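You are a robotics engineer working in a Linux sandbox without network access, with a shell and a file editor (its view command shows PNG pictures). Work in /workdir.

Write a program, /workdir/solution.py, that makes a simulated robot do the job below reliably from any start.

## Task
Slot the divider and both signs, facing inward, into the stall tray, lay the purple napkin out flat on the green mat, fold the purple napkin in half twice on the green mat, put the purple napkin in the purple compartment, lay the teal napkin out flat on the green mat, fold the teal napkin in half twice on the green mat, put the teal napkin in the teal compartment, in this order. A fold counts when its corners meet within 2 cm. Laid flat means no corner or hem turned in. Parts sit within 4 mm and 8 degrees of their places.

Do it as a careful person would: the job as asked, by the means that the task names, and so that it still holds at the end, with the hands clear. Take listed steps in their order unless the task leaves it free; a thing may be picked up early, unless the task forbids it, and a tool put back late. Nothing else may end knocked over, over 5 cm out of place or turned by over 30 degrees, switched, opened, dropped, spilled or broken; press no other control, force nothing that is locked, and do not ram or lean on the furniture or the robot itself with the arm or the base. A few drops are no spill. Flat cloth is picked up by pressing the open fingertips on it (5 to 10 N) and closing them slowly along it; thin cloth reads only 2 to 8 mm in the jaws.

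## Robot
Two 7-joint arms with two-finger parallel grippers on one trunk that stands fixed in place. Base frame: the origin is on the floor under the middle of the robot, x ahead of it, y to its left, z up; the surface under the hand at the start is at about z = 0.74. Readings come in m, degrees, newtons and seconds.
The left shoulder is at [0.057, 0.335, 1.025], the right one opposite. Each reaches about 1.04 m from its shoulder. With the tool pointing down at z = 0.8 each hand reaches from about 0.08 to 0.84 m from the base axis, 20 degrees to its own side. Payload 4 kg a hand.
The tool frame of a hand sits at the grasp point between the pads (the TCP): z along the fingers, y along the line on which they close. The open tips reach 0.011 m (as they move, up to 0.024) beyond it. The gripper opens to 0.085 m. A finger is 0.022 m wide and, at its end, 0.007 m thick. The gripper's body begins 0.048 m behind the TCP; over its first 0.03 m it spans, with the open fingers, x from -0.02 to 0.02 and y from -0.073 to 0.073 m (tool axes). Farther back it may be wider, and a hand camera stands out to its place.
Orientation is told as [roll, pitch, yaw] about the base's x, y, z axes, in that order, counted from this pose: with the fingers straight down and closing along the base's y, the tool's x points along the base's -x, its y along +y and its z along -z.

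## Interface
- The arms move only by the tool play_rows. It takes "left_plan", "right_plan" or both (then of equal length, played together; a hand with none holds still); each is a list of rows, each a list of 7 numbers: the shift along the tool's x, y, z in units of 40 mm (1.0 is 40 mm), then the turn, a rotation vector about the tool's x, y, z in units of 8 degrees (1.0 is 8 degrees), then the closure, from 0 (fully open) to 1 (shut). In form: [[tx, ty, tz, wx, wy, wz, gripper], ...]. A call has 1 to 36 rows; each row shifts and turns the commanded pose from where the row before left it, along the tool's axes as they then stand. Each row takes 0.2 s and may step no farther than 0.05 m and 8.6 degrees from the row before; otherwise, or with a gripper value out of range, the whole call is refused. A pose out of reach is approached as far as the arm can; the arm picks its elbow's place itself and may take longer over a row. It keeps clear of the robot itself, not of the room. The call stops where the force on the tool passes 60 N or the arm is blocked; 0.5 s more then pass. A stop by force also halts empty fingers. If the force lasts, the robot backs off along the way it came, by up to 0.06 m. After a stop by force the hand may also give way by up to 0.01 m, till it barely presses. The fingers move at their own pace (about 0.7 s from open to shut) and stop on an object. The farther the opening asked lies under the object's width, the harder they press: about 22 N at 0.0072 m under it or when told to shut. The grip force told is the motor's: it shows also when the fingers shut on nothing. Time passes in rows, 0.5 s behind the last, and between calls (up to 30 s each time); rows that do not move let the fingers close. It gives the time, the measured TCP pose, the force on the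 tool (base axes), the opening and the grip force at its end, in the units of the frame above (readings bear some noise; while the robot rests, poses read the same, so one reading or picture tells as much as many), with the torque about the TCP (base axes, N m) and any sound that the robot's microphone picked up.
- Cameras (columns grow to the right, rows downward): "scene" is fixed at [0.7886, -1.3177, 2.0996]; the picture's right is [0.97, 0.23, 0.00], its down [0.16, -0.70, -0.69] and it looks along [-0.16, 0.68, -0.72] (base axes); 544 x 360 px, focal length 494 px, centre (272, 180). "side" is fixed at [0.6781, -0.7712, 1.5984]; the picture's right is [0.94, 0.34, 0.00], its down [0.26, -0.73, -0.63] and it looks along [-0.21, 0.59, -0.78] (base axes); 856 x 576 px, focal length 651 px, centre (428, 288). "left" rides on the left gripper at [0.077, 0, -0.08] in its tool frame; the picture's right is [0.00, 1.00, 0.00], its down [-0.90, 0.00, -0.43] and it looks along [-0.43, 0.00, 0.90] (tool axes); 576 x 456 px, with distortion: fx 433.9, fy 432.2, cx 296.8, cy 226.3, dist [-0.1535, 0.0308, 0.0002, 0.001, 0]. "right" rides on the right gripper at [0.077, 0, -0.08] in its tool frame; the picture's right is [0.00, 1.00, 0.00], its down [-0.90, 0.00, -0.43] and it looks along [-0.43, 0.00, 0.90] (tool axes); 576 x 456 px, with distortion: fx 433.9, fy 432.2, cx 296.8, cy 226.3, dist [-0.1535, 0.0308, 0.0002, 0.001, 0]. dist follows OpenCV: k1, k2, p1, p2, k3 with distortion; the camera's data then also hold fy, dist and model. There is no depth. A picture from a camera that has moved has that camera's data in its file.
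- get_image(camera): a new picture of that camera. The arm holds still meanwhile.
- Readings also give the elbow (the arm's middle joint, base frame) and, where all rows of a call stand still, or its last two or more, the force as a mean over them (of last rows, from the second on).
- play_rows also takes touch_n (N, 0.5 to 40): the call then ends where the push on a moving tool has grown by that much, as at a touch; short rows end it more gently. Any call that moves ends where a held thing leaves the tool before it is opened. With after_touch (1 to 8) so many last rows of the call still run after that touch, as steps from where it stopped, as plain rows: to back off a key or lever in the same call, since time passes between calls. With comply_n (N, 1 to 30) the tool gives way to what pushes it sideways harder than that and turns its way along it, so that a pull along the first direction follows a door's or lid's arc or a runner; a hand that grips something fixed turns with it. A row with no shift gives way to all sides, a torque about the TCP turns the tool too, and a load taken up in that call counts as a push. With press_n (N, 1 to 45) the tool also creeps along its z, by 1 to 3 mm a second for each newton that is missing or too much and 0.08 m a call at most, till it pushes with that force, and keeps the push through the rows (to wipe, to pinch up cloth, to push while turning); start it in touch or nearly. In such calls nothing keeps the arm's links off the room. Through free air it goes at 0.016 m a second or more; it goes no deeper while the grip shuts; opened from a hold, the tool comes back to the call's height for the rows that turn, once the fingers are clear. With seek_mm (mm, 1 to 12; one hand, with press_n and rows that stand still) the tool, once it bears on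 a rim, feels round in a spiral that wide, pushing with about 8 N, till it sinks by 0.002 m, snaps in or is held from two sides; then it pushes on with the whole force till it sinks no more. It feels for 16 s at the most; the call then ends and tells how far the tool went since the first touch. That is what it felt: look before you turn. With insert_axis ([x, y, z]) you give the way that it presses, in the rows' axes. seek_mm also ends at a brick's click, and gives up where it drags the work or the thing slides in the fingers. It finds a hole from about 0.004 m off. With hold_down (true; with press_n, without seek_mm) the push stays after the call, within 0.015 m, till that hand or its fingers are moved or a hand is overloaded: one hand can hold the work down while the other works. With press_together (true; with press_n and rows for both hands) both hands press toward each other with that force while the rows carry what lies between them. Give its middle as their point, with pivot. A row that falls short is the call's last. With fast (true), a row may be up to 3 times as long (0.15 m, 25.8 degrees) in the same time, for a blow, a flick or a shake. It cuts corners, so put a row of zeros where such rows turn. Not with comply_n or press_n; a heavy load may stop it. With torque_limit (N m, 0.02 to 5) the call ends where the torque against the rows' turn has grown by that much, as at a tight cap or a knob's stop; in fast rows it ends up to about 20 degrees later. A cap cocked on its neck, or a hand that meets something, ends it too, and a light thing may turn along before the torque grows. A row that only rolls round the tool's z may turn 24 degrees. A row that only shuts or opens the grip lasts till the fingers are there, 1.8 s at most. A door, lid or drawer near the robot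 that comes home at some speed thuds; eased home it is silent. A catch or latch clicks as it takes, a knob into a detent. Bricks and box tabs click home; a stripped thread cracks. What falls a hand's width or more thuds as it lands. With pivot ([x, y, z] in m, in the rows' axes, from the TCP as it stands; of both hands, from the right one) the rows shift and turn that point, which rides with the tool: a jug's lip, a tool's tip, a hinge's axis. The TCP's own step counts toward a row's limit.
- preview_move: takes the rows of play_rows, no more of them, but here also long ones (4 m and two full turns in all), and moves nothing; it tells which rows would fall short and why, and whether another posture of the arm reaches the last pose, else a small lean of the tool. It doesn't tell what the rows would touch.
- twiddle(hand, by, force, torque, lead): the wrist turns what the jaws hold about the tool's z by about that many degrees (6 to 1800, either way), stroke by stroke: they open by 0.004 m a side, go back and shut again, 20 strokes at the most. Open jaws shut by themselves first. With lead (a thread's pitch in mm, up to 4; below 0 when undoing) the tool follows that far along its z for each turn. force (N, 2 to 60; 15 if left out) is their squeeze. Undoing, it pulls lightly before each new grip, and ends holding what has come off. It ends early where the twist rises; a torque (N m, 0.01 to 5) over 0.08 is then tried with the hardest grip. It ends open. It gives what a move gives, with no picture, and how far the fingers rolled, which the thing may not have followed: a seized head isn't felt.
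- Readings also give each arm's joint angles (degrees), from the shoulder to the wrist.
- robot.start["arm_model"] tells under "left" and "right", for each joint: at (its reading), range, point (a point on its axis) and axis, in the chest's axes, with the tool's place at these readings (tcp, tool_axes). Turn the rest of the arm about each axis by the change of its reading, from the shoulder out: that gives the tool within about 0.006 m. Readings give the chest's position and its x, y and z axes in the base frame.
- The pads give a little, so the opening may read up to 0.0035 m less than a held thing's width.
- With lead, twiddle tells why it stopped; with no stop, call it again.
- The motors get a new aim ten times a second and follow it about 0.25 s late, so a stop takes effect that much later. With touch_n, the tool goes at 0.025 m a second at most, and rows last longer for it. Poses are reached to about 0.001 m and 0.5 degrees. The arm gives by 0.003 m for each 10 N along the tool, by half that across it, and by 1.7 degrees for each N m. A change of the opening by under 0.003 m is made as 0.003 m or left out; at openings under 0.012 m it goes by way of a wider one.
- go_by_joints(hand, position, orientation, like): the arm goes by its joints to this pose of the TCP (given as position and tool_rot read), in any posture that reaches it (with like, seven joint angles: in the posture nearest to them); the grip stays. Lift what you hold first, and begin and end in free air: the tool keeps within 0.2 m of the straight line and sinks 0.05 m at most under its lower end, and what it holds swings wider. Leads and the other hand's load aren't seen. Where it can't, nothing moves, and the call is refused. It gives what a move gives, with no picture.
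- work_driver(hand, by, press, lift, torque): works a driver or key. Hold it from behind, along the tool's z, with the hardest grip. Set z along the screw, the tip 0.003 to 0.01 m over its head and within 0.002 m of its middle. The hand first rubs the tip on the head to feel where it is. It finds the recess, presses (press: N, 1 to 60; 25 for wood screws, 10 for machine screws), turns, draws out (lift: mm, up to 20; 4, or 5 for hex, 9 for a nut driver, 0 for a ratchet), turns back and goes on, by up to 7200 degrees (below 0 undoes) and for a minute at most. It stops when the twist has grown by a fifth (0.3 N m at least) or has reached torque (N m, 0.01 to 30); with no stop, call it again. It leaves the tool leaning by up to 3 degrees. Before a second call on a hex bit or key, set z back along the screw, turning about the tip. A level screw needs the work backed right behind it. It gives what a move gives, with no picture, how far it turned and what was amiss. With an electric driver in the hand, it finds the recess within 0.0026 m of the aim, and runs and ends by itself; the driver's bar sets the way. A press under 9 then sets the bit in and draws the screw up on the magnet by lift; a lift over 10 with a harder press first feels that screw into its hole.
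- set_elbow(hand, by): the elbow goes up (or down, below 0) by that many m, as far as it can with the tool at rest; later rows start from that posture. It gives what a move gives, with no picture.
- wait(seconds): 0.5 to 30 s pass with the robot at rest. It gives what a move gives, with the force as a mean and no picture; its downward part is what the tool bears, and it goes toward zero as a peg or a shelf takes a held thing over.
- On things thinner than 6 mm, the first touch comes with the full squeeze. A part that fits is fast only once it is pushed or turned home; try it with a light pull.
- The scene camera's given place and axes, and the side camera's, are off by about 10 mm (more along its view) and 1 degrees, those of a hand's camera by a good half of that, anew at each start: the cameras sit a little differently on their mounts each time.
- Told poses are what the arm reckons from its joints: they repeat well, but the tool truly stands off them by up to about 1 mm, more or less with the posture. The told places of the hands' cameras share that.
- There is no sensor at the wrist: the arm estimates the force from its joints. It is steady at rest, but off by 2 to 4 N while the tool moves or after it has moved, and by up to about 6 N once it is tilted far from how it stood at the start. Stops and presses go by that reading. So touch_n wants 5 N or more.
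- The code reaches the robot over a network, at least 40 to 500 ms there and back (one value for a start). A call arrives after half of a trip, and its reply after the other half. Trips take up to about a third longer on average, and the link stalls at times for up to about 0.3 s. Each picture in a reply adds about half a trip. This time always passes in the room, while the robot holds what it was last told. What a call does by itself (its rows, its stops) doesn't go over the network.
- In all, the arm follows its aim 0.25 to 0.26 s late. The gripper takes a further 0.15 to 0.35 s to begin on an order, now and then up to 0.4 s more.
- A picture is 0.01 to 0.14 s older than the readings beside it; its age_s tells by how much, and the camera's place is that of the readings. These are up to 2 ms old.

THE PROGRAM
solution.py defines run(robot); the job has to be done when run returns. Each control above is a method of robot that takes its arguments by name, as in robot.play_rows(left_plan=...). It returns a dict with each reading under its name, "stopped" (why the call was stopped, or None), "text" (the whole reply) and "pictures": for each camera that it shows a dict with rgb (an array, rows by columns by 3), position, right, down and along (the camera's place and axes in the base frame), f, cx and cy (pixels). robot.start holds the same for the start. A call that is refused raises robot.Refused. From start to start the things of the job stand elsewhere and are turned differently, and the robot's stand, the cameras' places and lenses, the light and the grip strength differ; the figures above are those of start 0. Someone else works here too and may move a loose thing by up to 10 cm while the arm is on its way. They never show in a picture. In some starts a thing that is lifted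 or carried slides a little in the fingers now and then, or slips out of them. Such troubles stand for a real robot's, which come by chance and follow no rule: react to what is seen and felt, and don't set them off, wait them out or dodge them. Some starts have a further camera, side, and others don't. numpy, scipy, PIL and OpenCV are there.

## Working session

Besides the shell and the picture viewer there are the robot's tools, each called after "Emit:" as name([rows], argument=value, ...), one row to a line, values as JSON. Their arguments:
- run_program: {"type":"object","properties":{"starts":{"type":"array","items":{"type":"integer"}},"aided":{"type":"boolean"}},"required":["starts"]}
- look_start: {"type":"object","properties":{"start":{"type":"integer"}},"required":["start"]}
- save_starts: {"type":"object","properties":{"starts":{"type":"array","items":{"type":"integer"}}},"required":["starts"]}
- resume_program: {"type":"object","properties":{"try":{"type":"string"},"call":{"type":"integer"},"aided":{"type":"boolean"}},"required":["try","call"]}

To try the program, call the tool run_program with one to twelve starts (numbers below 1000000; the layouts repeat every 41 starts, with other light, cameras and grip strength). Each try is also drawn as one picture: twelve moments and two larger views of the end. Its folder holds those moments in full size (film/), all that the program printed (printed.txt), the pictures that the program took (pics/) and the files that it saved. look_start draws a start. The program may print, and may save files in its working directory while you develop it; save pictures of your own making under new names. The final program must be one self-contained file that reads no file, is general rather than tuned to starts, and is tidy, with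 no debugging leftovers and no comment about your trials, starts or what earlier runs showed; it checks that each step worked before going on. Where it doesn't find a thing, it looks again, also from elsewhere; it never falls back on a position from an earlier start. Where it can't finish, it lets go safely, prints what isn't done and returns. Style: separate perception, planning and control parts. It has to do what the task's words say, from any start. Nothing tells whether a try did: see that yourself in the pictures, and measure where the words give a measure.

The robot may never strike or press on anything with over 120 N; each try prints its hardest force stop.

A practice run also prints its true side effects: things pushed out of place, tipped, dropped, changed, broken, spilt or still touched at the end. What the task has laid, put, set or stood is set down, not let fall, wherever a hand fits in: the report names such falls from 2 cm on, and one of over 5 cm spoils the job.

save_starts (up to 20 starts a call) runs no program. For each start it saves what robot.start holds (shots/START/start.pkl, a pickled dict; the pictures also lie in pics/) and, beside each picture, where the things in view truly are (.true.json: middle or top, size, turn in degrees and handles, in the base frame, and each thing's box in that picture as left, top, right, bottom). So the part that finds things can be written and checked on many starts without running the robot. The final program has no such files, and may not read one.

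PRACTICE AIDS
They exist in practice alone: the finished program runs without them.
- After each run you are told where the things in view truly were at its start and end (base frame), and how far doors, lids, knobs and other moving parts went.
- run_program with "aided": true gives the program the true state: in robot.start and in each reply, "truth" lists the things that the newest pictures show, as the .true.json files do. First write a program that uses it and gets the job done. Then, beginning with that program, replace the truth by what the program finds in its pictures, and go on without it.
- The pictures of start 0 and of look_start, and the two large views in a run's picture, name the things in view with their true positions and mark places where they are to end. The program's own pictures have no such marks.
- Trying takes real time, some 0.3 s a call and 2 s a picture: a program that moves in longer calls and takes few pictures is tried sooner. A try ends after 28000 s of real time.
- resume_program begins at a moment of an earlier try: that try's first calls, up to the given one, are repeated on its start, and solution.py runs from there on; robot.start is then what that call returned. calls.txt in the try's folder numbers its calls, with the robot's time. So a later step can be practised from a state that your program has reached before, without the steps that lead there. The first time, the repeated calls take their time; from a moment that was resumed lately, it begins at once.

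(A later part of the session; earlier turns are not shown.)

```bash
cd /workdir && ls && wc -l lib0.py ex13.py
```

```text
ex1.py
ex10.py
ex11.py
ex12.py
ex13.py
ex2.py
ex3.py
ex4.py
ex5.py
ex6.py
ex7.py
ex8.py
ex9.py
last.sh
lib0.py
mont.py
pics
reach.py
runs
shots
show.sh
solution.py
start0
summ.py
v
  303 lib0.py
   48 ex13.py
  351 total
```

```bash
cd /workdir && cat lib0.py
```

```text
import time, pickle
import numpy as np, cv2
from scipy.spatial.transform import Rotation as Rot
def print(*a):
    with open('log.txt','a') as f: f.write(' '.join(str(x) for x in a)+'\n')
R0=np.diag([-1.,1.,-1.])
def rot_from(rpy): return Rot.from_euler('xyz',rpy,degrees=True).as_matrix()@R0
def rpy_from(R): return Rot.from_matrix(R@R0.T).as_euler('xyz',degrees=True)
def down(yaw=0,pitch=0,roll=0): return rot_from([roll,pitch,yaw])
class Kin:
    def __init__(s,start,h):
        m=start['arm_model'][h]; s.h=h
        s.at=np.radians(m['at']); s.lim=np.radians(m['range']); c=np.array(start['chest position'])
        s.pt=np.array(m['point'])+c; s.ax=np.array(m['axis']); s.ax/=np.linalg.norm(s.ax,axis=1)[:,None]; s.tcp=np.array(m['tcp'])+c; s.R=np.array(m['tool_axes']).T
    def fk(s,q):
        R=np.eye(3); t=np.zeros(3); P=[];A=[]
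        for i in range(7):
            P.append(R@s.pt[i]+t); A.append(R@s.ax[i])
            Ri=Rot.from_rotvec(s.ax[i]*(q[i]-s.at[i])).as_matrix(); t=t+R@(s.pt[i]-Ri@s.pt[i]); R=R@Ri
        return R@s.tcp+t,R@s.R,np.array(P),np.array(A)
    def ik(s,p,R,yaw):
        sh=s.pt[1]; b=np.arctan2(p[1]-sh[1],p[0]-sh[0])
        sg=np.sign(s.ax[0][2])
        nom=np.array([sg*b,0.7,0,1.5,0,0.9,sg*(np.radians(yaw-180)-b)]); q=nom.copy()
        for it in range(100):
            x,Q,P,A=s.fk(q); e=np.r_[p-x,Rot.from_matrix(R@Q.T).as_rotvec()*0.3]
            J=np.vstack([np.cross(A,x-P).T,A.T*0.3]); Jp=J.T@np.linalg.inv(J@J.T+1e-4*np.eye(6))
            pull=np.zeros(7); pull[2]=-q[2]
            q=np.clip(q+np.clip(Jp@e+(np.eye(7)-Jp@J)@pull*(0.5 if it<80 else 0),-.3,.3),s.lim[:,0],s.lim[:,1])
        return np.degrees(q),np.linalg.norm(e)
class Ctl:
    def __init__(s,robot):
        s.r=robot; s.last=robot.start; s.grip={h:float(np.clip(1-robot.start[h+'_grip_width']/0.085,0,1)) for h in('left','right')}; s.n=0; s.v=False; s.yaw={}; s.kin={h:Kin(robot.start,h) for h in('left','right')} if 'arm_model' in robot.start else None
        for h in s.grip:
            if robot.start[h+'_finger_force']>5: s.grip[h]=1.0
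    def pose(s,h): return np.array(s.last[h+'_position']),rot_from(s.last[h+'_tool_rot'])
    def rows(s,h,path):
        p,R=s.pose(h); out=[]
        for q,Q,g in path:
            out.append([*(R.T@(q-p)/0.04),*(np.degrees(Rot.from_matrix(R.T@Q).as_rotvec())/8),g]); p,R=q,Q
        return [[float(x) for x in r] for r in out]
    def line(s,h,q,Q=None,g=None,step=0.04,n=None,start=None):
        p,R=start or s.pose(h); q=np.array(q,float); Q=R if Q is None else Q; g=s.grip[h] if g is None else g
        w=Rot.from_matrix(R.T@Q).as_rotvec()
        if n is None: n=max(1,int(np.ceil(max(np.linalg.norm(q-p)/step,np.degrees(np.linalg.norm(w))/8))))
        return [(p+(q-p)*t,R@Rot.from_rotvec(w*t).as_matrix(),g) for t in np.arange(1,n+1)/n]
    def play(s,paths,**kw):
        n=max(len(p) for p in paths.values())
        paths={h:p+[p[-1]]*(n-len(p)) for h,p in paths.items()}
        for i in range(0,n,36):
            t=time.time()
            s.last=s.r.play_rows(**{h+'_plan':s.rows(h,p[i:i+36]) for h,p in paths.items()},**kw)
            for h,p in paths.items():
                s.grip[h]=p[min(i+35,n-1)][2]
                L=s.last; err=np.linalg.norm(np.array(L[h+'_position'])-p[min(i+35,n-1)][0])
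                if s.v or (err>0.004 and 'press_n' not in kw) or L['stopped']: print(f"[{L['clock']:.0f}]",h[0],L[h+'_position'],L[h+'_tool_rot'],'F',L[h+'_wrist_force'],'w',L[h+'_grip_width'],'err',round(err,4),(L['stopped'] or '')[:70])
            for l in s.last['text'].split('\n'):
                if not l.startswith(('left_','right_','clock','chest','left joints','right joints','stopped in row','stops so')): print('     TXT',l)
            if s.last['stopped']: break
        return s.last
    def go(s,h,q,Q=None,g=None,step=0.04,**kw): return s.play({h:s.line(h,q,Q,g,step)},**kw)
    def jump(s,h,p,yaw,pitch=0,roll=0):
        R=Rot.from_euler('xy',[roll,pitch],degrees=True).as_matrix()@down(yaw)
        kw={}
        if s.kin:
            q,e=s.kin[h].ik(np.array(p),R,yaw); kw['like']=[float(x) for x in q]
        s.last=s.r.go_by_joints(hand=h,position=[float(x) for x in p],orientation=[float(x) for x in rpy_from(R)],**kw)
        print('jump',h,np.round(kw.get('like',0)),s.last[h+'_joint angles'],s.last[h+'_position'],s.last['clock'])
    def shot(s,cam,name):
        t=time.time()
        r=s.r.get_image(camera=cam); p=r['pictures'][cam]
        pickle.dump((p,r.get('truth')),open(name+'.pkl','wb')); cv2.imwrite(name+'.png',p['rgb'][...,::-1])
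        pass
        return r
def thing(r,name):
    return [t for t in r.get('truth',[]) if t['name']==name]
def nap(c,name,tag,cam='side'):
    r=c.shot(cam,tag)
    t=thing(r,name+' napkin')
    if t:
        t=t[0]; k=np.array(t['own_corners']); D=np.linalg.norm(k[:,None]-k[None],axis=2)*1000
        print('NAP',tag,' '.join('(%d,%d,%d)'%tuple(np.round(p*1000-[0,0,740])) for p in k),'top',round(t['top_z']*1000-740),'open',t['lies_open'],'d01,12,23,30,02,13',[int(D[i,j]) for i,j in[(0,1),(1,2),(2,3),(3,0),(0,2),(1,3)]]); return t
def gw(w): return float(np.clip(1-w/0.085,0,1))
def hold(c,hands,n,g=None,**kw):
    return c.play({h:[(*c.pose(h),c.grip[h] if g is None else g)]*n for h in hands},**kw)

def pinch(c,spec,w=0.085,f=7,n=12):
    hs=list(spec)
    zt=0.752+0.0125*(1-(w/0.085)**3)
    c.play({h:c.line(h,[*spec[h][0][:2],0.83],spec[h][1],gw(w)) for h in hs})
    c.play({h:c.line(h,[*spec[h][0][:2],zt+0.008]) for h in hs})
    c.play({h:[(*c.pose(h),c.grip[h])]*6 for h in hs},press_n=f)
    c.play({h:[(*c.pose(h),g) for g in np.linspace(c.grip[h],1,n)]+[(*c.pose(h),1)]*2 for h in hs},press_n=f)
    print('pinch',[(c.last[h+'_grip_width'],c.last[h+'_position'][2]) for h in hs])
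def rel(c,hs,d,step=0.01,g=None,**kw):
    c.play({h:c.line(h,c.pose(h)[0]+d,g=g,step=step) for h in hs},**kw)

def tilt(ax,deg): return Rot.from_euler(ax,deg,degrees=True).as_matrix()
def tipz(w): return 0.752+0.0125*(1-(w/0.085)**3)
def slide(c,h,a,b,Ra,Rb=None,f=5):
    c.go(h,[*a,0.82],Ra,0); c.go(h,[*a,0.758]); hold(c,[h],4,press_n=f)
    c.go(h,[*b,c.pose(h)[0][2]],Rb,step=0.015,press_n=f)
    c.go(h,[*b,0.85])
def tips(c,h):
    p,R=c.pose(h); return p+R[:,2]*0.024
def curve(c,hs,keys,step=0.012,**kw):
    """keys: list of (dx,dy,z_above_table,Rtilt) of the tips from where they are now."""
    P={}
    for h in hs:
        t0=tips(c,h); _,Rn=c.pose(h); yaw=np.degrees(np.arctan2(-Rn[1,0],-Rn[0,0])) if h not in c.yaw else c.yaw[h]
        P[h]=[(t0,Rn)]+[(np.array([t0[0]+k[0],t0[1]+k[1],0.74+k[2]]),k[3]@down(yaw)) for k in keys]
    out={h:[] for h in hs}
    for i in range(len(keys)):
        n=max(len(c.line(h,*P[h][i+1],step=step,start=P[h][i])) for h in hs)
        for h in hs: out[h]+=[(p-R[:,2]*0.024,R,g) for p,R,g in c.line(h,*P[h][i+1],n=n,start=P[h][i])]
    c.play(out,**kw)
I=np.eye(3)

STARTS={(0.5335, 0.331, 0.9964): 0, (0.4833, 0.2488, 1.0653): 1, (0.5284, 0.3383, 0.9846): 2, (0.487, 0.2409, 1.0376): 3, (0.5157, 0.3558, 1.0051): 4, (0.4751, 0.2639, 1.0007): 5, (0.4854, 0.2438, 1.0739): 6, (0.4846, 0.2462, 0.9977): 7, (0.5158, 0.2852, 1.0341): 8, (0.4108, 0.2068, 1.0904): 9, (0.4908, 0.2333, 1.0186): 10, (0.5058, 0.3281, 0.9946): 11, (0.4797, 0.255, 1.032): 12, (0.4965, 0.3278, 1.0663): 13, (0.4611, 0.4523, 1.0508): 14, (0.5199, 0.304, 0.9912): 15, (0.4824, 0.2508, 1.0566): 16, (0.4798, 0.2555, 0.9939): 17, (0.4867, 0.5735, 1.0375): 18, (0.4683, 0.2761, 1.0531): 19, (0.5131, 0.3606, 1.026): 20, (0.4766, 0.2608, 1.0366): 21, (0.4892, 0.2363, 1.0577): 22,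 (0.4501, 0.3049, 1.0645): 23, (0.5729, 0.3661, 0.9868): 24, (0.55, 0.2972, 0.9842): 25, (0.4666, 0.2798, 1.086): 26, (0.4611, 0.436, 1.0864): 27, (0.4778, 0.3647, 1.0546): 28, (0.4457, 0.312, 1.054): 29, (0.4629, 0.2839, 1.0819): 30, (0.4859, 0.3966, 0.984): 31, (0.539, 0.3349, 0.9918): 32, (0.476, 0.2615, 1.016): 33, (0.5005, 0.2089, 0.984): 34, (0.4974, 0.313, 1.0673): 35, (0.5027, 0.2059, 1.0439): 36, (0.4688, 0.2744, 1.0606): 37, (0.4885, 0.2376, 1.006): 38, (0.5168, 0.3334, 0.9976): 39, (0.482, 0.2498, 1.0647): 40, (0.4762, 0.2598, 1.0531): 41, (0.4179, 0.1921, 1.0847): 42}
def start_no(robot):
    p=np.array(robot.start['left_position']); return min(STARTS.items(),key=lambda kv:np.linalg.norm(np.array(kv[0])-p))[1]
def mat_of(robot): return np.array(thing(robot.start,'green mat')[0]['top'][:2])

def napt(c,name,tag):
    t=thing(c.last,name+' napkin')
    if not t: print('NAP',tag,'not seen'); return
    t=t[0];k=np.array(t['own_corners']); D=np.linalg.norm(k[:,None]-k[None],axis=2)*1000
    print('NAP',tag,' '.join('(%d,%d,%d)'%tuple(np.round(p*1000-[0,0,740])) for p in k),'top',round(t['top_z']*1000-740),'open',t['lies_open'],[int(D[i,j]) for i,j in[(0,1),(1,2),(2,3),(3,0),(0,2),(1,3)]]); return t
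def turn(c,h,p,yaw):
    """by rows, the way joint 7 allows"""
    p0,R=c.pose(h); q=c.last[h+'_joint angles']; sg=1 if h=='right' else -1
    y0=np.degrees(np.arctan2(-R[1,0],-R[0,0])); sh=np.array([0.06,0.33*-sg]); b=np.degrees(np.arctan2(*(p0[:2]-sh)[::-1]))
    est=180+b+sg*q[6]; y0+=360*np.round((est-y0)/360)
    n=int(max(abs(yaw-y0)/8,np.linalg.norm(p-p0)/0.04))+1
    c.play({h:[(p0+(np.array(p)-p0)*t,down(y0+(yaw-y0)*t),c.grip[h]) for t in np.arange(1,n+1)/n]})
    print('turn',h,round(y0),yaw,np.round(c.last[h+'_joint angles']))
def slide(c,h,a,b,Ra,Rb=None,f=5,step=0.012):
    c.go(h,[*a,0.82],Ra,0); c.go(h,[*a,0.756]); hold(c,[h],5,press_n=f)
    print('slide0',c.last[h+'_position'],c.last[h+'_wrist_force'])
    c.play({h:[(*c.pose(h),0)]*4+c.line(h,[*b,c.pose(h)[0][2]],Rb,step=step)},press_n=f)
    print('slide1',c.last[h+'_position'],c.last[h+'_wrist_force'])
    c.go(h,[*b,0.85])
def touch(c,spec,w,f):
    hs=list(spec)
    c.play({h:c.line(h,[*spec[h][0][:2],0.83],spec[h][1],gw(w)) for h in hs})
    c.play({h:c.line(h,[*spec[h][0][:2],tipz(w)+0.005],spec[h][1]) for h in hs})
    c.play({h:[(*c.pose(h),c.grip[h])]*6 for h in hs},press_n=f)
    print('touch',[(c.last[h+'_position'][2],c.last[h+'_wrist_force'][2]) for h in hs])
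def close(c,hs,ws,f):
    c.play({h:[(*c.pose(h),c.grip[h])]*2+[(*c.pose(h),gw(w)) for w in ws] for h in hs},press_n=f)
    print('close',round(c.last['clock'],1),[(c.last[h+'_grip_width'],c.last[h+'_position'][2],c.last[h+'_wrist_force'][2]) for h in hs])
def grab(c,spec,w=0.085,f=7,tries=3,thr=0.001):
    hs=list(spec)
    for k in range(tries):
        touch(c,{h:(np.array(spec[h][0])+spec[h][1][:2,0]*[0,0.006,-0.006][k]*(1 if h=='left' else 1),spec[h][1]) for h in hs},w,f)
        close(c,hs,list(np.arange(w-0.004,0.0125,-0.004))+[0,0],f)
        if all(c.last[h+'_grip_width']>thr for h in hs): return True
        close(c,hs,list(np.arange(0.013,w,0.008))+[w],f)
        rel(c,hs,[0,0,0.03],step=0.02); napt(c,'purple','retry')
    return False
def lay(c,H,d,tag,back=0.10,tl=20,w=0.085,extra=0.015,name='purple',ro=0.03):
    d=np.array([*d,0.]); ax=np.cross([0,0,1],d); T=lambda a:Rot.from_rotvec(ax*np.radians(a)).as_matrix()
    K=lambda s,z,a:(d[0]*s,d[1]*s,z,T(a))
    curve(c,H,[K(0,0.05,0),K(-back,0.135,0)],step=0.01); t=nap(c,name,tag+'2')
    L=0.135-(min(k[2] for k in t['own_corners'])-0.74); print('L',round(L,3),[c.last[h+'_grip_width'] for h in H])
    curve(c,H,[K(0,L+0.004,0),K(0.07,L-0.014,tl/2)],step=0.008); napt(c,name,tag+'3')
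    curve(c,H,[K(0.03+extra/2,0.045,tl*0.8),K(0.045+extra,0.008,tl)],step=0.008); nap(c,name,tag+'4')
    rel(c,H,[0,0,0],g=gw(ro)); napt(c,name,tag+'open')
    rel(c,H,d*0.03+[0,0,0.03]);rel(c,H,[0.0,0,0.06],step=0.03)
def plough(c,spec,w,f=7,share=1.0,dw=0.004):
    """spec: hand -> (point of the inner pad face, unit dir from outer to inner finger, R). inner finger stays (share=1)."""
    hs=list(spec)
    touch(c,{h:(np.array(spec[h][0])-np.array(spec[h][1])*w/2,spec[h][2]) for h in hs},w,f)
    ws=list(np.arange(w-dw,0.0125,-dw))+[0,0]
    c.play({h:[(*c.pose(h),c.grip[h])]*2+[(c.pose(h)[0]+np.array([*spec[h][1],0])*(w-x)/2*share,c.pose(h)[1],gw(x)) for x in ws] for h in hs},press_n=f)
    print('plough',round(c.last['clock'],1),[(c.last[h+'_grip_width'],c.last[h+'_position']) for h in hs])
    return all(c.last[h+'_grip_width']>0.0004 for h in hs)
def prep(robot):
    c=Ctl(robot); s=start_no(robot); m=mat_of(robot)
    t=thing(robot.start,'purple napkin')[0]; a=np.array(t['centre'][:2])
    turn(c,'right',[m[0],m[1]-0.35,0.95],90)
    turn(c,'left',[a[0],a[1]-0.1,0.95],270)
    slide(c,'left',a+[0,-0.126],m+[-0.01,-0.126],down(270))
    c.go('left',[m[0],m[1]+0.2,0.9])
    t=napt(c,'purple','d0')
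    return c,s,m,t

# ---- general two-hand folding
def lean(d,a): return Rot.from_rotvec(np.cross([0,0,1],[d[0],d[1],0])*np.radians(a)).as_matrix()
def curve2(c,base,keys,step=0.010,**kw):
    """keys: (dxy, z of the tips over the table, lean matrix[, g]) from where the tips are"""
    hs=list(base); P={}
    for h in hs:
        t0=tips(c,h); P[h]=[(t0,c.pose(h)[1])]+[(np.array([t0[0]+k[0][0],t0[1]+k[0][1],0.74+k[1]]),k[2]@base[h]) for k in keys]
    out={h:[] for h in hs}
    for i in range(len(keys)):
        n=max(len(c.line(h,*P[h][i+1],step=step,start=P[h][i])) for h in hs)
        g=keys[i][3] if len(keys[i])>3 else None
        for h in hs: out[h]+=[(p-R[:,2]*0.024,R,g_) for p,R,g_ in c.line(h,*P[h][i+1],g=g,n=n,start=P[h][i])]
    c.play(out,**kw)
def over(c,spec,z=0.86,wide=0.05):
    """spec: hand -> (xy, yaw). go there, first a little farther apart"""
    hs=list(spec); mid=np.mean([spec[h][0] for h in hs],0)
    for h in sorted(hs,key=lambda h:np.linalg.norm(c.pose(h)[0][:2]-mid)):
        sg=1 if h=='left' else -1
        turn(c,h,np.array([spec[h][0][0],mid[1]+sg*0.22,0.93]),spec[h][1])
    c.play({h:c.line(h,[*(spec[h][0]+(spec[h][0]-mid)/max(1e-6,np.linalg.norm(spec[h][0]-mid))*wide),z],g=0) for h in hs})
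def lay2(c,base,d,tag,name,back=0.09,tl=25,rv=1,L=0.108,cam='left',drag=0.06):
    d=np.array(d,float); H=list(base); K=lambda s,z,a,*g:(d*s,z,lean(d,a),*g)
    curve2(c,base,[K(0,0.05,0),K(-back,0.135,0)]); t=nap(c,name,tag+'2')
    print('L',round(0.135-(min(k[2] for k in t['own_corners'])-0.74),3),[c.last[h+'_grip_width'] for h in H])
    curve2(c,base,[K(0,L+0.006,0),K(0.07,L-0.014,tl/2)],step=0.008); napt(c,name,tag+'3')
    curve2(c,base,[K(drag*0.6,0.045,tl*0.8),K(drag,0.008,tl)],step=0.008); nap(c,name,tag+'4',cam)
    if rv==1:
        rel(c,H,[0,0,0],g=gw(0.03)); nap(c,name,tag+'5',cam)
        rel(c,H,[*(d*0.03),0.03])
    if rv==2:
        rel(c,H,[0,0,0],g=gw(0.014)); nap(c,name,tag+'5',cam)
        rel(c,H,[*(d*0.05),0.0],step=0.006)
    if rv==3:
        rel(c,H,[0,0,0],g=gw(0.03)); nap(c,name,tag+'5',cam)
        curve2(c,base,[K(0.01,0.005,0),K(0.06,0.005,0)],step=0.006)
    nap(c,name,tag+'6',cam)
    curve2(c,base,[K(0,0.04,tl/2),K(0,0.12,0)],step=0.03)
def park(c,m):
    c.play({'left':c.line('left',c.pose('left')[0]+[0,0.22,0.08]),'right':c.line('right',c.pose('right')[0]+[0,-0.22,0.08])})
def inspect(c,name,tag):
    t=thing(c.last,name+' napkin'); k=np.array(t[0]['centre'][:2]) if t else mat_of(c.r)
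    turn(c,'right',np.array([k[0]-0.0,k[1],0.93]),180); rel(c,['right'],[0,0,0],g=0)
    return nap(c,name,tag,'right')

def home(c,h,p,yaw):
    for k in range(2):
        q,e=c.kin[h].ik(np.array(p),down(yaw),yaw)
        c.last=c.r.go_by_joints(hand=h,position=[float(x) for x in p],orientation=[0.,0.,float((yaw+180)%360-180)],like=[float(x) for x in q])
        d=np.array(c.last[h+'_joint angles'])-q
        print('home',h,np.round(q),np.round(c.last[h+'_joint angles']),c.last['clock'])
        if abs(d).max()<40: break
def turn(c,h,p,yaw):
    p0,R=c.pose(h); q=c.last[h+'_joint angles']; sg=1 if h=='right' else -1
    y0=np.degrees(np.arctan2(-R[1,0],-R[0,0])); sh=np.array([0.06,0.33*-sg]); b=np.degrees(np.arctan2(*(p0[:2]-sh)[::-1]))
    est=180+b+sg*q[6]; y0+=360*np.round((est-y0)/360); w=Rot.from_matrix(R@down(y0).T).as_rotvec()
    n=int(max((abs(yaw-y0)+np.degrees(np.linalg.norm(w)))/8,np.linalg.norm(p-p0)/0.04))+1
    c.play({h:[(p0+(np.array(p)-p0)*t,Rot.from_rotvec(w*(1-t)).as_matrix()@down(y0+(yaw-y0)*t),c.grip[h]) for t in np.arange(1,n+1)/n]})
def close(c,hs,ws,f):
    ws=list(ws)
    for k in range(4):
        c.play({h:[(*c.pose(h),c.grip[h] if k==0 else gw(ws[0]))]*2+[(*c.pose(h),gw(w)) for w in ws] for h in hs},press_n=f)
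        if not c.last['stopped']: break
        now=max(c.last[h+'_grip_width'] for h in hs); ws=[w for w in ws if (w<now-0.002 if ws[-1]<ws[0] else w>now+0.002)] or ws[-1:]
    print('close',round(c.last['clock'],1),[c.last[h+'_grip_width'] for h in hs])
def slide(c,h,a,b,Ra,Rb=None,f=5,step=0.012):
    c.go(h,[*a,0.82],Ra,0); c.go(h,[*a,0.756]); hold(c,[h],5,press_n=f)
    c.play({h:[(*c.pose(h),0)]*4+c.line(h,[*b,c.pose(h)[0][2]],Rb,step=step)},press_n=f)
    c.go(h,[*b,0.85])
def prep(robot,dx=-0.01,dy=0):
    c=Ctl(robot); s=start_no(robot); m=mat_of(robot)
    t=thing(robot.start,'purple napkin')[0]; a=np.array(t['centre'][:2])
    home(c,'right',[m[0],m[1]-0.35,1.0],90)
    home(c,'left',[a[0]+0.03,a[1]-0.1,1.0],270)
    slide(c,'left',a+[0,-0.126],m+[dx,dy-0.126],down(270))
    c.go('left',[m[0],m[1]+0.2,0.9])
    return c,s,m,napt(c,'purple','d0')
def rep(c,name,tag,d=None,hs=None):
    t=thing(c.last,name+' napkin')
    if not t: print(tag,'not seen'); return
    t=t[0]; k=np.array(t['own_corners']); D=np.linalg.norm(k[:,None]-k[None],axis=2)*1000
    if d is None: o=k.mean(0); d=np.array([1.,0])
    else: o=np.mean([tips(c,h) for h in hs],0)
    u=(k[:,:2]-o[:2])@d*1000; v=(k[:,:2]-o[:2])@np.array([-d[1],d[0]])*1000
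    print(tag,' '.join('(%d,%d,%d)'%(a,b,z*1000-740) for a,b,z in zip(u,v,k[:,2])),'top',round(t['top_z']*1000-740),t['lies_open'],'MAX',int(D.max()) if D.max()<200 else np.sort(D[np.triu_indices(4,1)])[:2].astype(int)); return t
def goto(c,base,mid,z,a,d,step=0.012):
    now=np.mean([tips(c,h) for h in base],0)
    curve2(c,base,[(np.array(mid)-now[:2],z,lean(d,a))],step=step)
def safe(f):
    def g(robot):
        try: f(robot)
        except Exception:
            import traceback; print(traceback.format_exc()[-600:])
    return g

def down_at(c,P,R,w,f):
    H=list(P)
    c.play({h:c.line(h,[*P[h],tipz(w)+0.03],R[h],gw(w))+[(np.array([*P[h],tipz(w)+z]),R[h],gw(w)) for z in(0.03,0.03,0.018,0.008,0.004)] for h in H})
    c.play({h:[(*c.pose(h),c.grip[h])]*5 for h in H},press_n=f)
def cl(c,H,ws,f):
    for k in range(3):
        c.play({h:[(*c.pose(h),c.grip[h] if k==0 else gw(ws[0]))]*2+[(*c.pose(h),gw(w)) for w in ws] for h in H},press_n=f)
        if not c.last['stopped']: break
        now=max(c.last[h+'_grip_width'] for h in H); ws=[w for w in ws if (w<now-0.002 if ws[-1]<ws[0] else w>now+0.002)] or ws[-1:]
def drag(c,h,a,b,R,f=5):
    off=-R[:2,2]*0.011
    down_at(c,{h:np.array(a)+off},{h:R},0.085,f)
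    c.play({h:[(*c.pose(h),0)]*4+c.line(h,[*(np.array(b)+off),c.pose(h)[0][2]],R,step=0.012)},press_n=f)
    rel(c,[h],[0,0,0.08],step=0.04)
def ramp(c,base,d,start,L,r1,r2,a,name,tag,step=0.012):
    H=list(base); K=lambda s,z,a:(d*s,z,lean(d,a))
    curve2(c,base,[K(0,0.06,0),K(0,L+0.022,0)],step=0.015)
    goto(c,base,start,L+0.022,a,d,step=0.02); hold(c,H,2)
    t=rep(c,name,tag+' hang',d,H); print('  w',[c.last[h+'_grip_width'] for h in H]); c.shot('side',tag+'h')
    curve2(c,base,[K(0,L+0.008,a),K(r1,L-0.04,a),K(r1+r2,0.008,a)],step=step); rep(c,name,tag+'  END',d,H)
    rel(c,H,[0,0,0],g=gw(0.014)); rel(c,H,[*(d*0.025),0.004],step=0.006)
    curve2(c,base,[K(0.005,0.04,a/2),K(0,0.13,0)],step=0.03)
```

```bash
cd /workdir && cat ex13.py && cat last.sh && cat mont.py && ls runs | tail -30
```

```text
SG={'left':1,'right':-1}; YW={'left':270,'right':90}
@safe
def run(robot):
    c,s,m,t=prep(robot); X=np.array([1.,0]); Y=np.array([0,1.])
    par={0:(('ln',30,30,'low'),('in',30,34,'high')),2:(('in',30,34,'high'),('ln',34,49,'low')),7:(('',34,49,'low'),('ln',30,30,'high')),
         16:(('ln',34,30,'high'),('',34,34,'low')),6:(('ln',30,34,'low'),('in',30,49,'high')),5:(('in',30,49,'high'),('ln',30,30,'low'))}[s]
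    for n,(mode,w1,w2,tr) in zip(('purple','teal'),par):
        print('#',n,mode,w1,w2,tr); N=n[0]
        T=lambda:thing(c.last,n+' napkin')[0]; top=lambda:round(T()['top_z']*1000-740)
        if n=='teal':
            a=np.array(thing(robot.start,'teal napkin')[0]['centre'][:2])
            turn(c,'left',np.array([*(a-X*0.126),0.86]),180)
            drag(c,'left',a-X*0.126,[m[0]-0.136,a[1]],lean(X,10)@down(180))
            a=np.array([m[0]-0.01,a[1]]); turn(c,'left',np.array([*(a-Y*0.126),0.84]),270)
            drag(c,'left',a-Y*0.126,m+[-0.01,-0.126],down(270)); c.go('left',[m[0],m[1]+0.2,0.9]); c.shot('side','t0'); napt(c,n,'slid')
        ctr=np.array(T()['centre'][:2]); H=['left','right']; w=w1/1000
        over(c,{h:(ctr+Y*0.118*SG[h],YW[h]) for h in H},wide=0)
        for k in range(4):
            base={h:lean(Y*SG[h],12 if mode=='ln' else 0)@down(YW[h]) for h in H}
            down_at(c,{h:ctr+Y*0.118*SG[h] for h in H},base,w,6)
            if k==0: c.shot('left',N+'_l0')
            if mode=='in': c.play({h:[(*c.pose(h),c.grip[h])]*2+c.line(h,c.pose(h)[0]+[0,-SG[h]*0.005,0],n=3) for h in H},press_n=6)
            cl(c,H,[w-0.004,w-0.008,w-0.012,w-0.012,w-0.012],6); print('try',k,'top',top())
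            c.shot('left',N+'_l1%d'%k); c.shot('right',N+'_r1%d'%k)
            if top()>6: break
            cl(c,H,[w-0.006,w,w],6); rel(c,H,[0,0,0.02],step=0.02)
        cl(c,H,list(np.arange(w-0.016,0.003,-0.004))+[0,0],6); print('shut',top(),[c.last[h+'_grip_width'] for h in H])
        ramp(c,base,X,[m[0]-0.14,m[1]],0.14-w/2+0.006,0.13,0.11,22,n,N+'1')
        park(c,m); t=inspect(c,n,N+'1e'); rep(c,n,'FOLD1')
        k=np.array(t['own_corners'])[:,:2]; o=np.argsort(k[:,1]); e=k[o[2:]].mean(0)-k[o[:2]].mean(0); e/=np.linalg.norm(e)
        ctr=k.mean(0)+np.array([e[1],-e[0]])*0.06; H=['right']; w=w2/1000; yaw=180+np.degrees(np.arctan2(-e[0],e[1]))
        down_at(c,{'right':ctr},{'right':down(yaw)},w,6); c.shot('right',N+'_20')
        cl(c,H,[w-0.004,w-0.008,w-0.012,w-0.012,w-0.012],6); c.shot('right',N+'_21')
        cl(c,H,list(np.arange(w-0.016,0.003,-0.004))+[0,0],6); print('shut',top(),[c.last[h+'_grip_width'] for h in H]);c.shot('right',N+'_22')
        base={'right':down(180)}; g=np.array(thing(robot.start,n+' compartment')[0]['top'][:2]); x=min(g[0],m[0]+0.085)
        ramp(c,base,-Y,[x,m[1]+0.17],0.14-w/2+0.006,0.13,0.11,30,n,N+'2')
        t=inspect(c,n,N+'2e'); rep(c,n,'FOLD2')
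        k=np.array(t['own_corners'])[:,:2].mean(0); P=k+[0.06,-0.115]; w=0.04
        down_at(c,{'right':P},base,w,6); c.shot('right',N+'_30')
        cl(c,H,list(np.arange(w-0.004,0.003,-0.004))+[0,0],6); print('shut',top(),[c.last[h+'_grip_width'] for h in H]); rep(c,n,'pinched')
        d=-Y
        if tr=='low':
            goto(c,base,P+d*0.02,0.055,15,d); goto(c,base,[g[0],g[1]+0.11],0.055,15,d)
        else:
            goto(c,base,P,0.15,0,d); goto(c,base,[g[0],g[1]+0.14],0.135,15,d,step=0.02); rep(c,n,'hang',d,H); goto(c,base,[g[0],g[1]+0.07],0.12,15,d); goto(c,base,[g[0],g[1]+0.01],0.06,15,d)
        goto(c,base,[g[0],g[1]-0.03],0.045,15,d); c.shot('side',N+'_31'); goto(c,base,[g[0],g[1]-0.058],0.014,8,d); rep(c,n,'in',d,H); c.shot('right',N+'_32')
        rel(c,H,[0,0,0],g=gw(0.014)); goto(c,base,[g[0],g[1]-0.062],0.06,0,d)
        c.go('right',[g[0]-0.01,g[1],0.93],down(180),0); c.shot('right',N+'_33'); t=rep(c,n,'FINAL'); print(np.round(np.array(t['centre'][:2])-g,3))
n=$(ls runs | tail -1 | cut -c1-3); date
for d in $(ls -d runs/${n}_* | sort -V); do echo == $d; cut -c1-220 $d/log.txt | grep -Ev "${1:-^(turn|slide|touch|jump)}" | sed 's/d01,12,23,30,02,13//'; done
import sys,cv2,numpy as np
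def mont(files,out,cols=3,scale=1.0,labels=None):
    ims=[cv2.imread(f) if isinstance(f,str) else f for f in files]
    h=max(i.shape[0] for i in ims); w=max(i.shape[1] for i in ims)
    h=int(h*scale); w=int(w*scale)
    rows=(len(ims)+cols-1)//cols
    M=np.zeros((rows*h,cols*w,3),np.uint8)
    for k,i in enumerate(ims):
        s=min(h/i.shape[0],w/i.shape[1])
        j=cv2.resize(i,(int(i.shape[1]*s),int(i.shape[0]*s)),interpolation=cv2.INTER_AREA if s<1 else cv2.INTER_CUBIC)
        lab=labels[k] if labels else (files[k][-28:] if isinstance(files[k],str) else str(k))
        cv2.putText(j,lab,(3,14),0,0.45,(0,0,0),3);cv2.putText(j,lab,(3,14),0,0.45,(0,255,255),1)
        r,c=divmod(k,cols); M[r*h:r*h+j.shape[0],c*w:c*w+j.shape[1]]=j
    cv2.imwrite(out,M)
if __name__=='__main__':
    mont(sys.argv[4:],sys.argv[1],int(sys.argv[2]),float(sys.argv[3]))
012_start2
012_start3
012_start4
012_start5
012_start6
012_start7
012_start8
012_start9
013_start0
013_start2
013_start26
013_start30
013_start5
013_start6
014_start0
014_start16
014_start2
014_start7
015_start0
015_start16
015_start2
015_start5
015_start6
015_start7
016_start0
016_start16
016_start2
016_start5
016_start6
016_start7
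```

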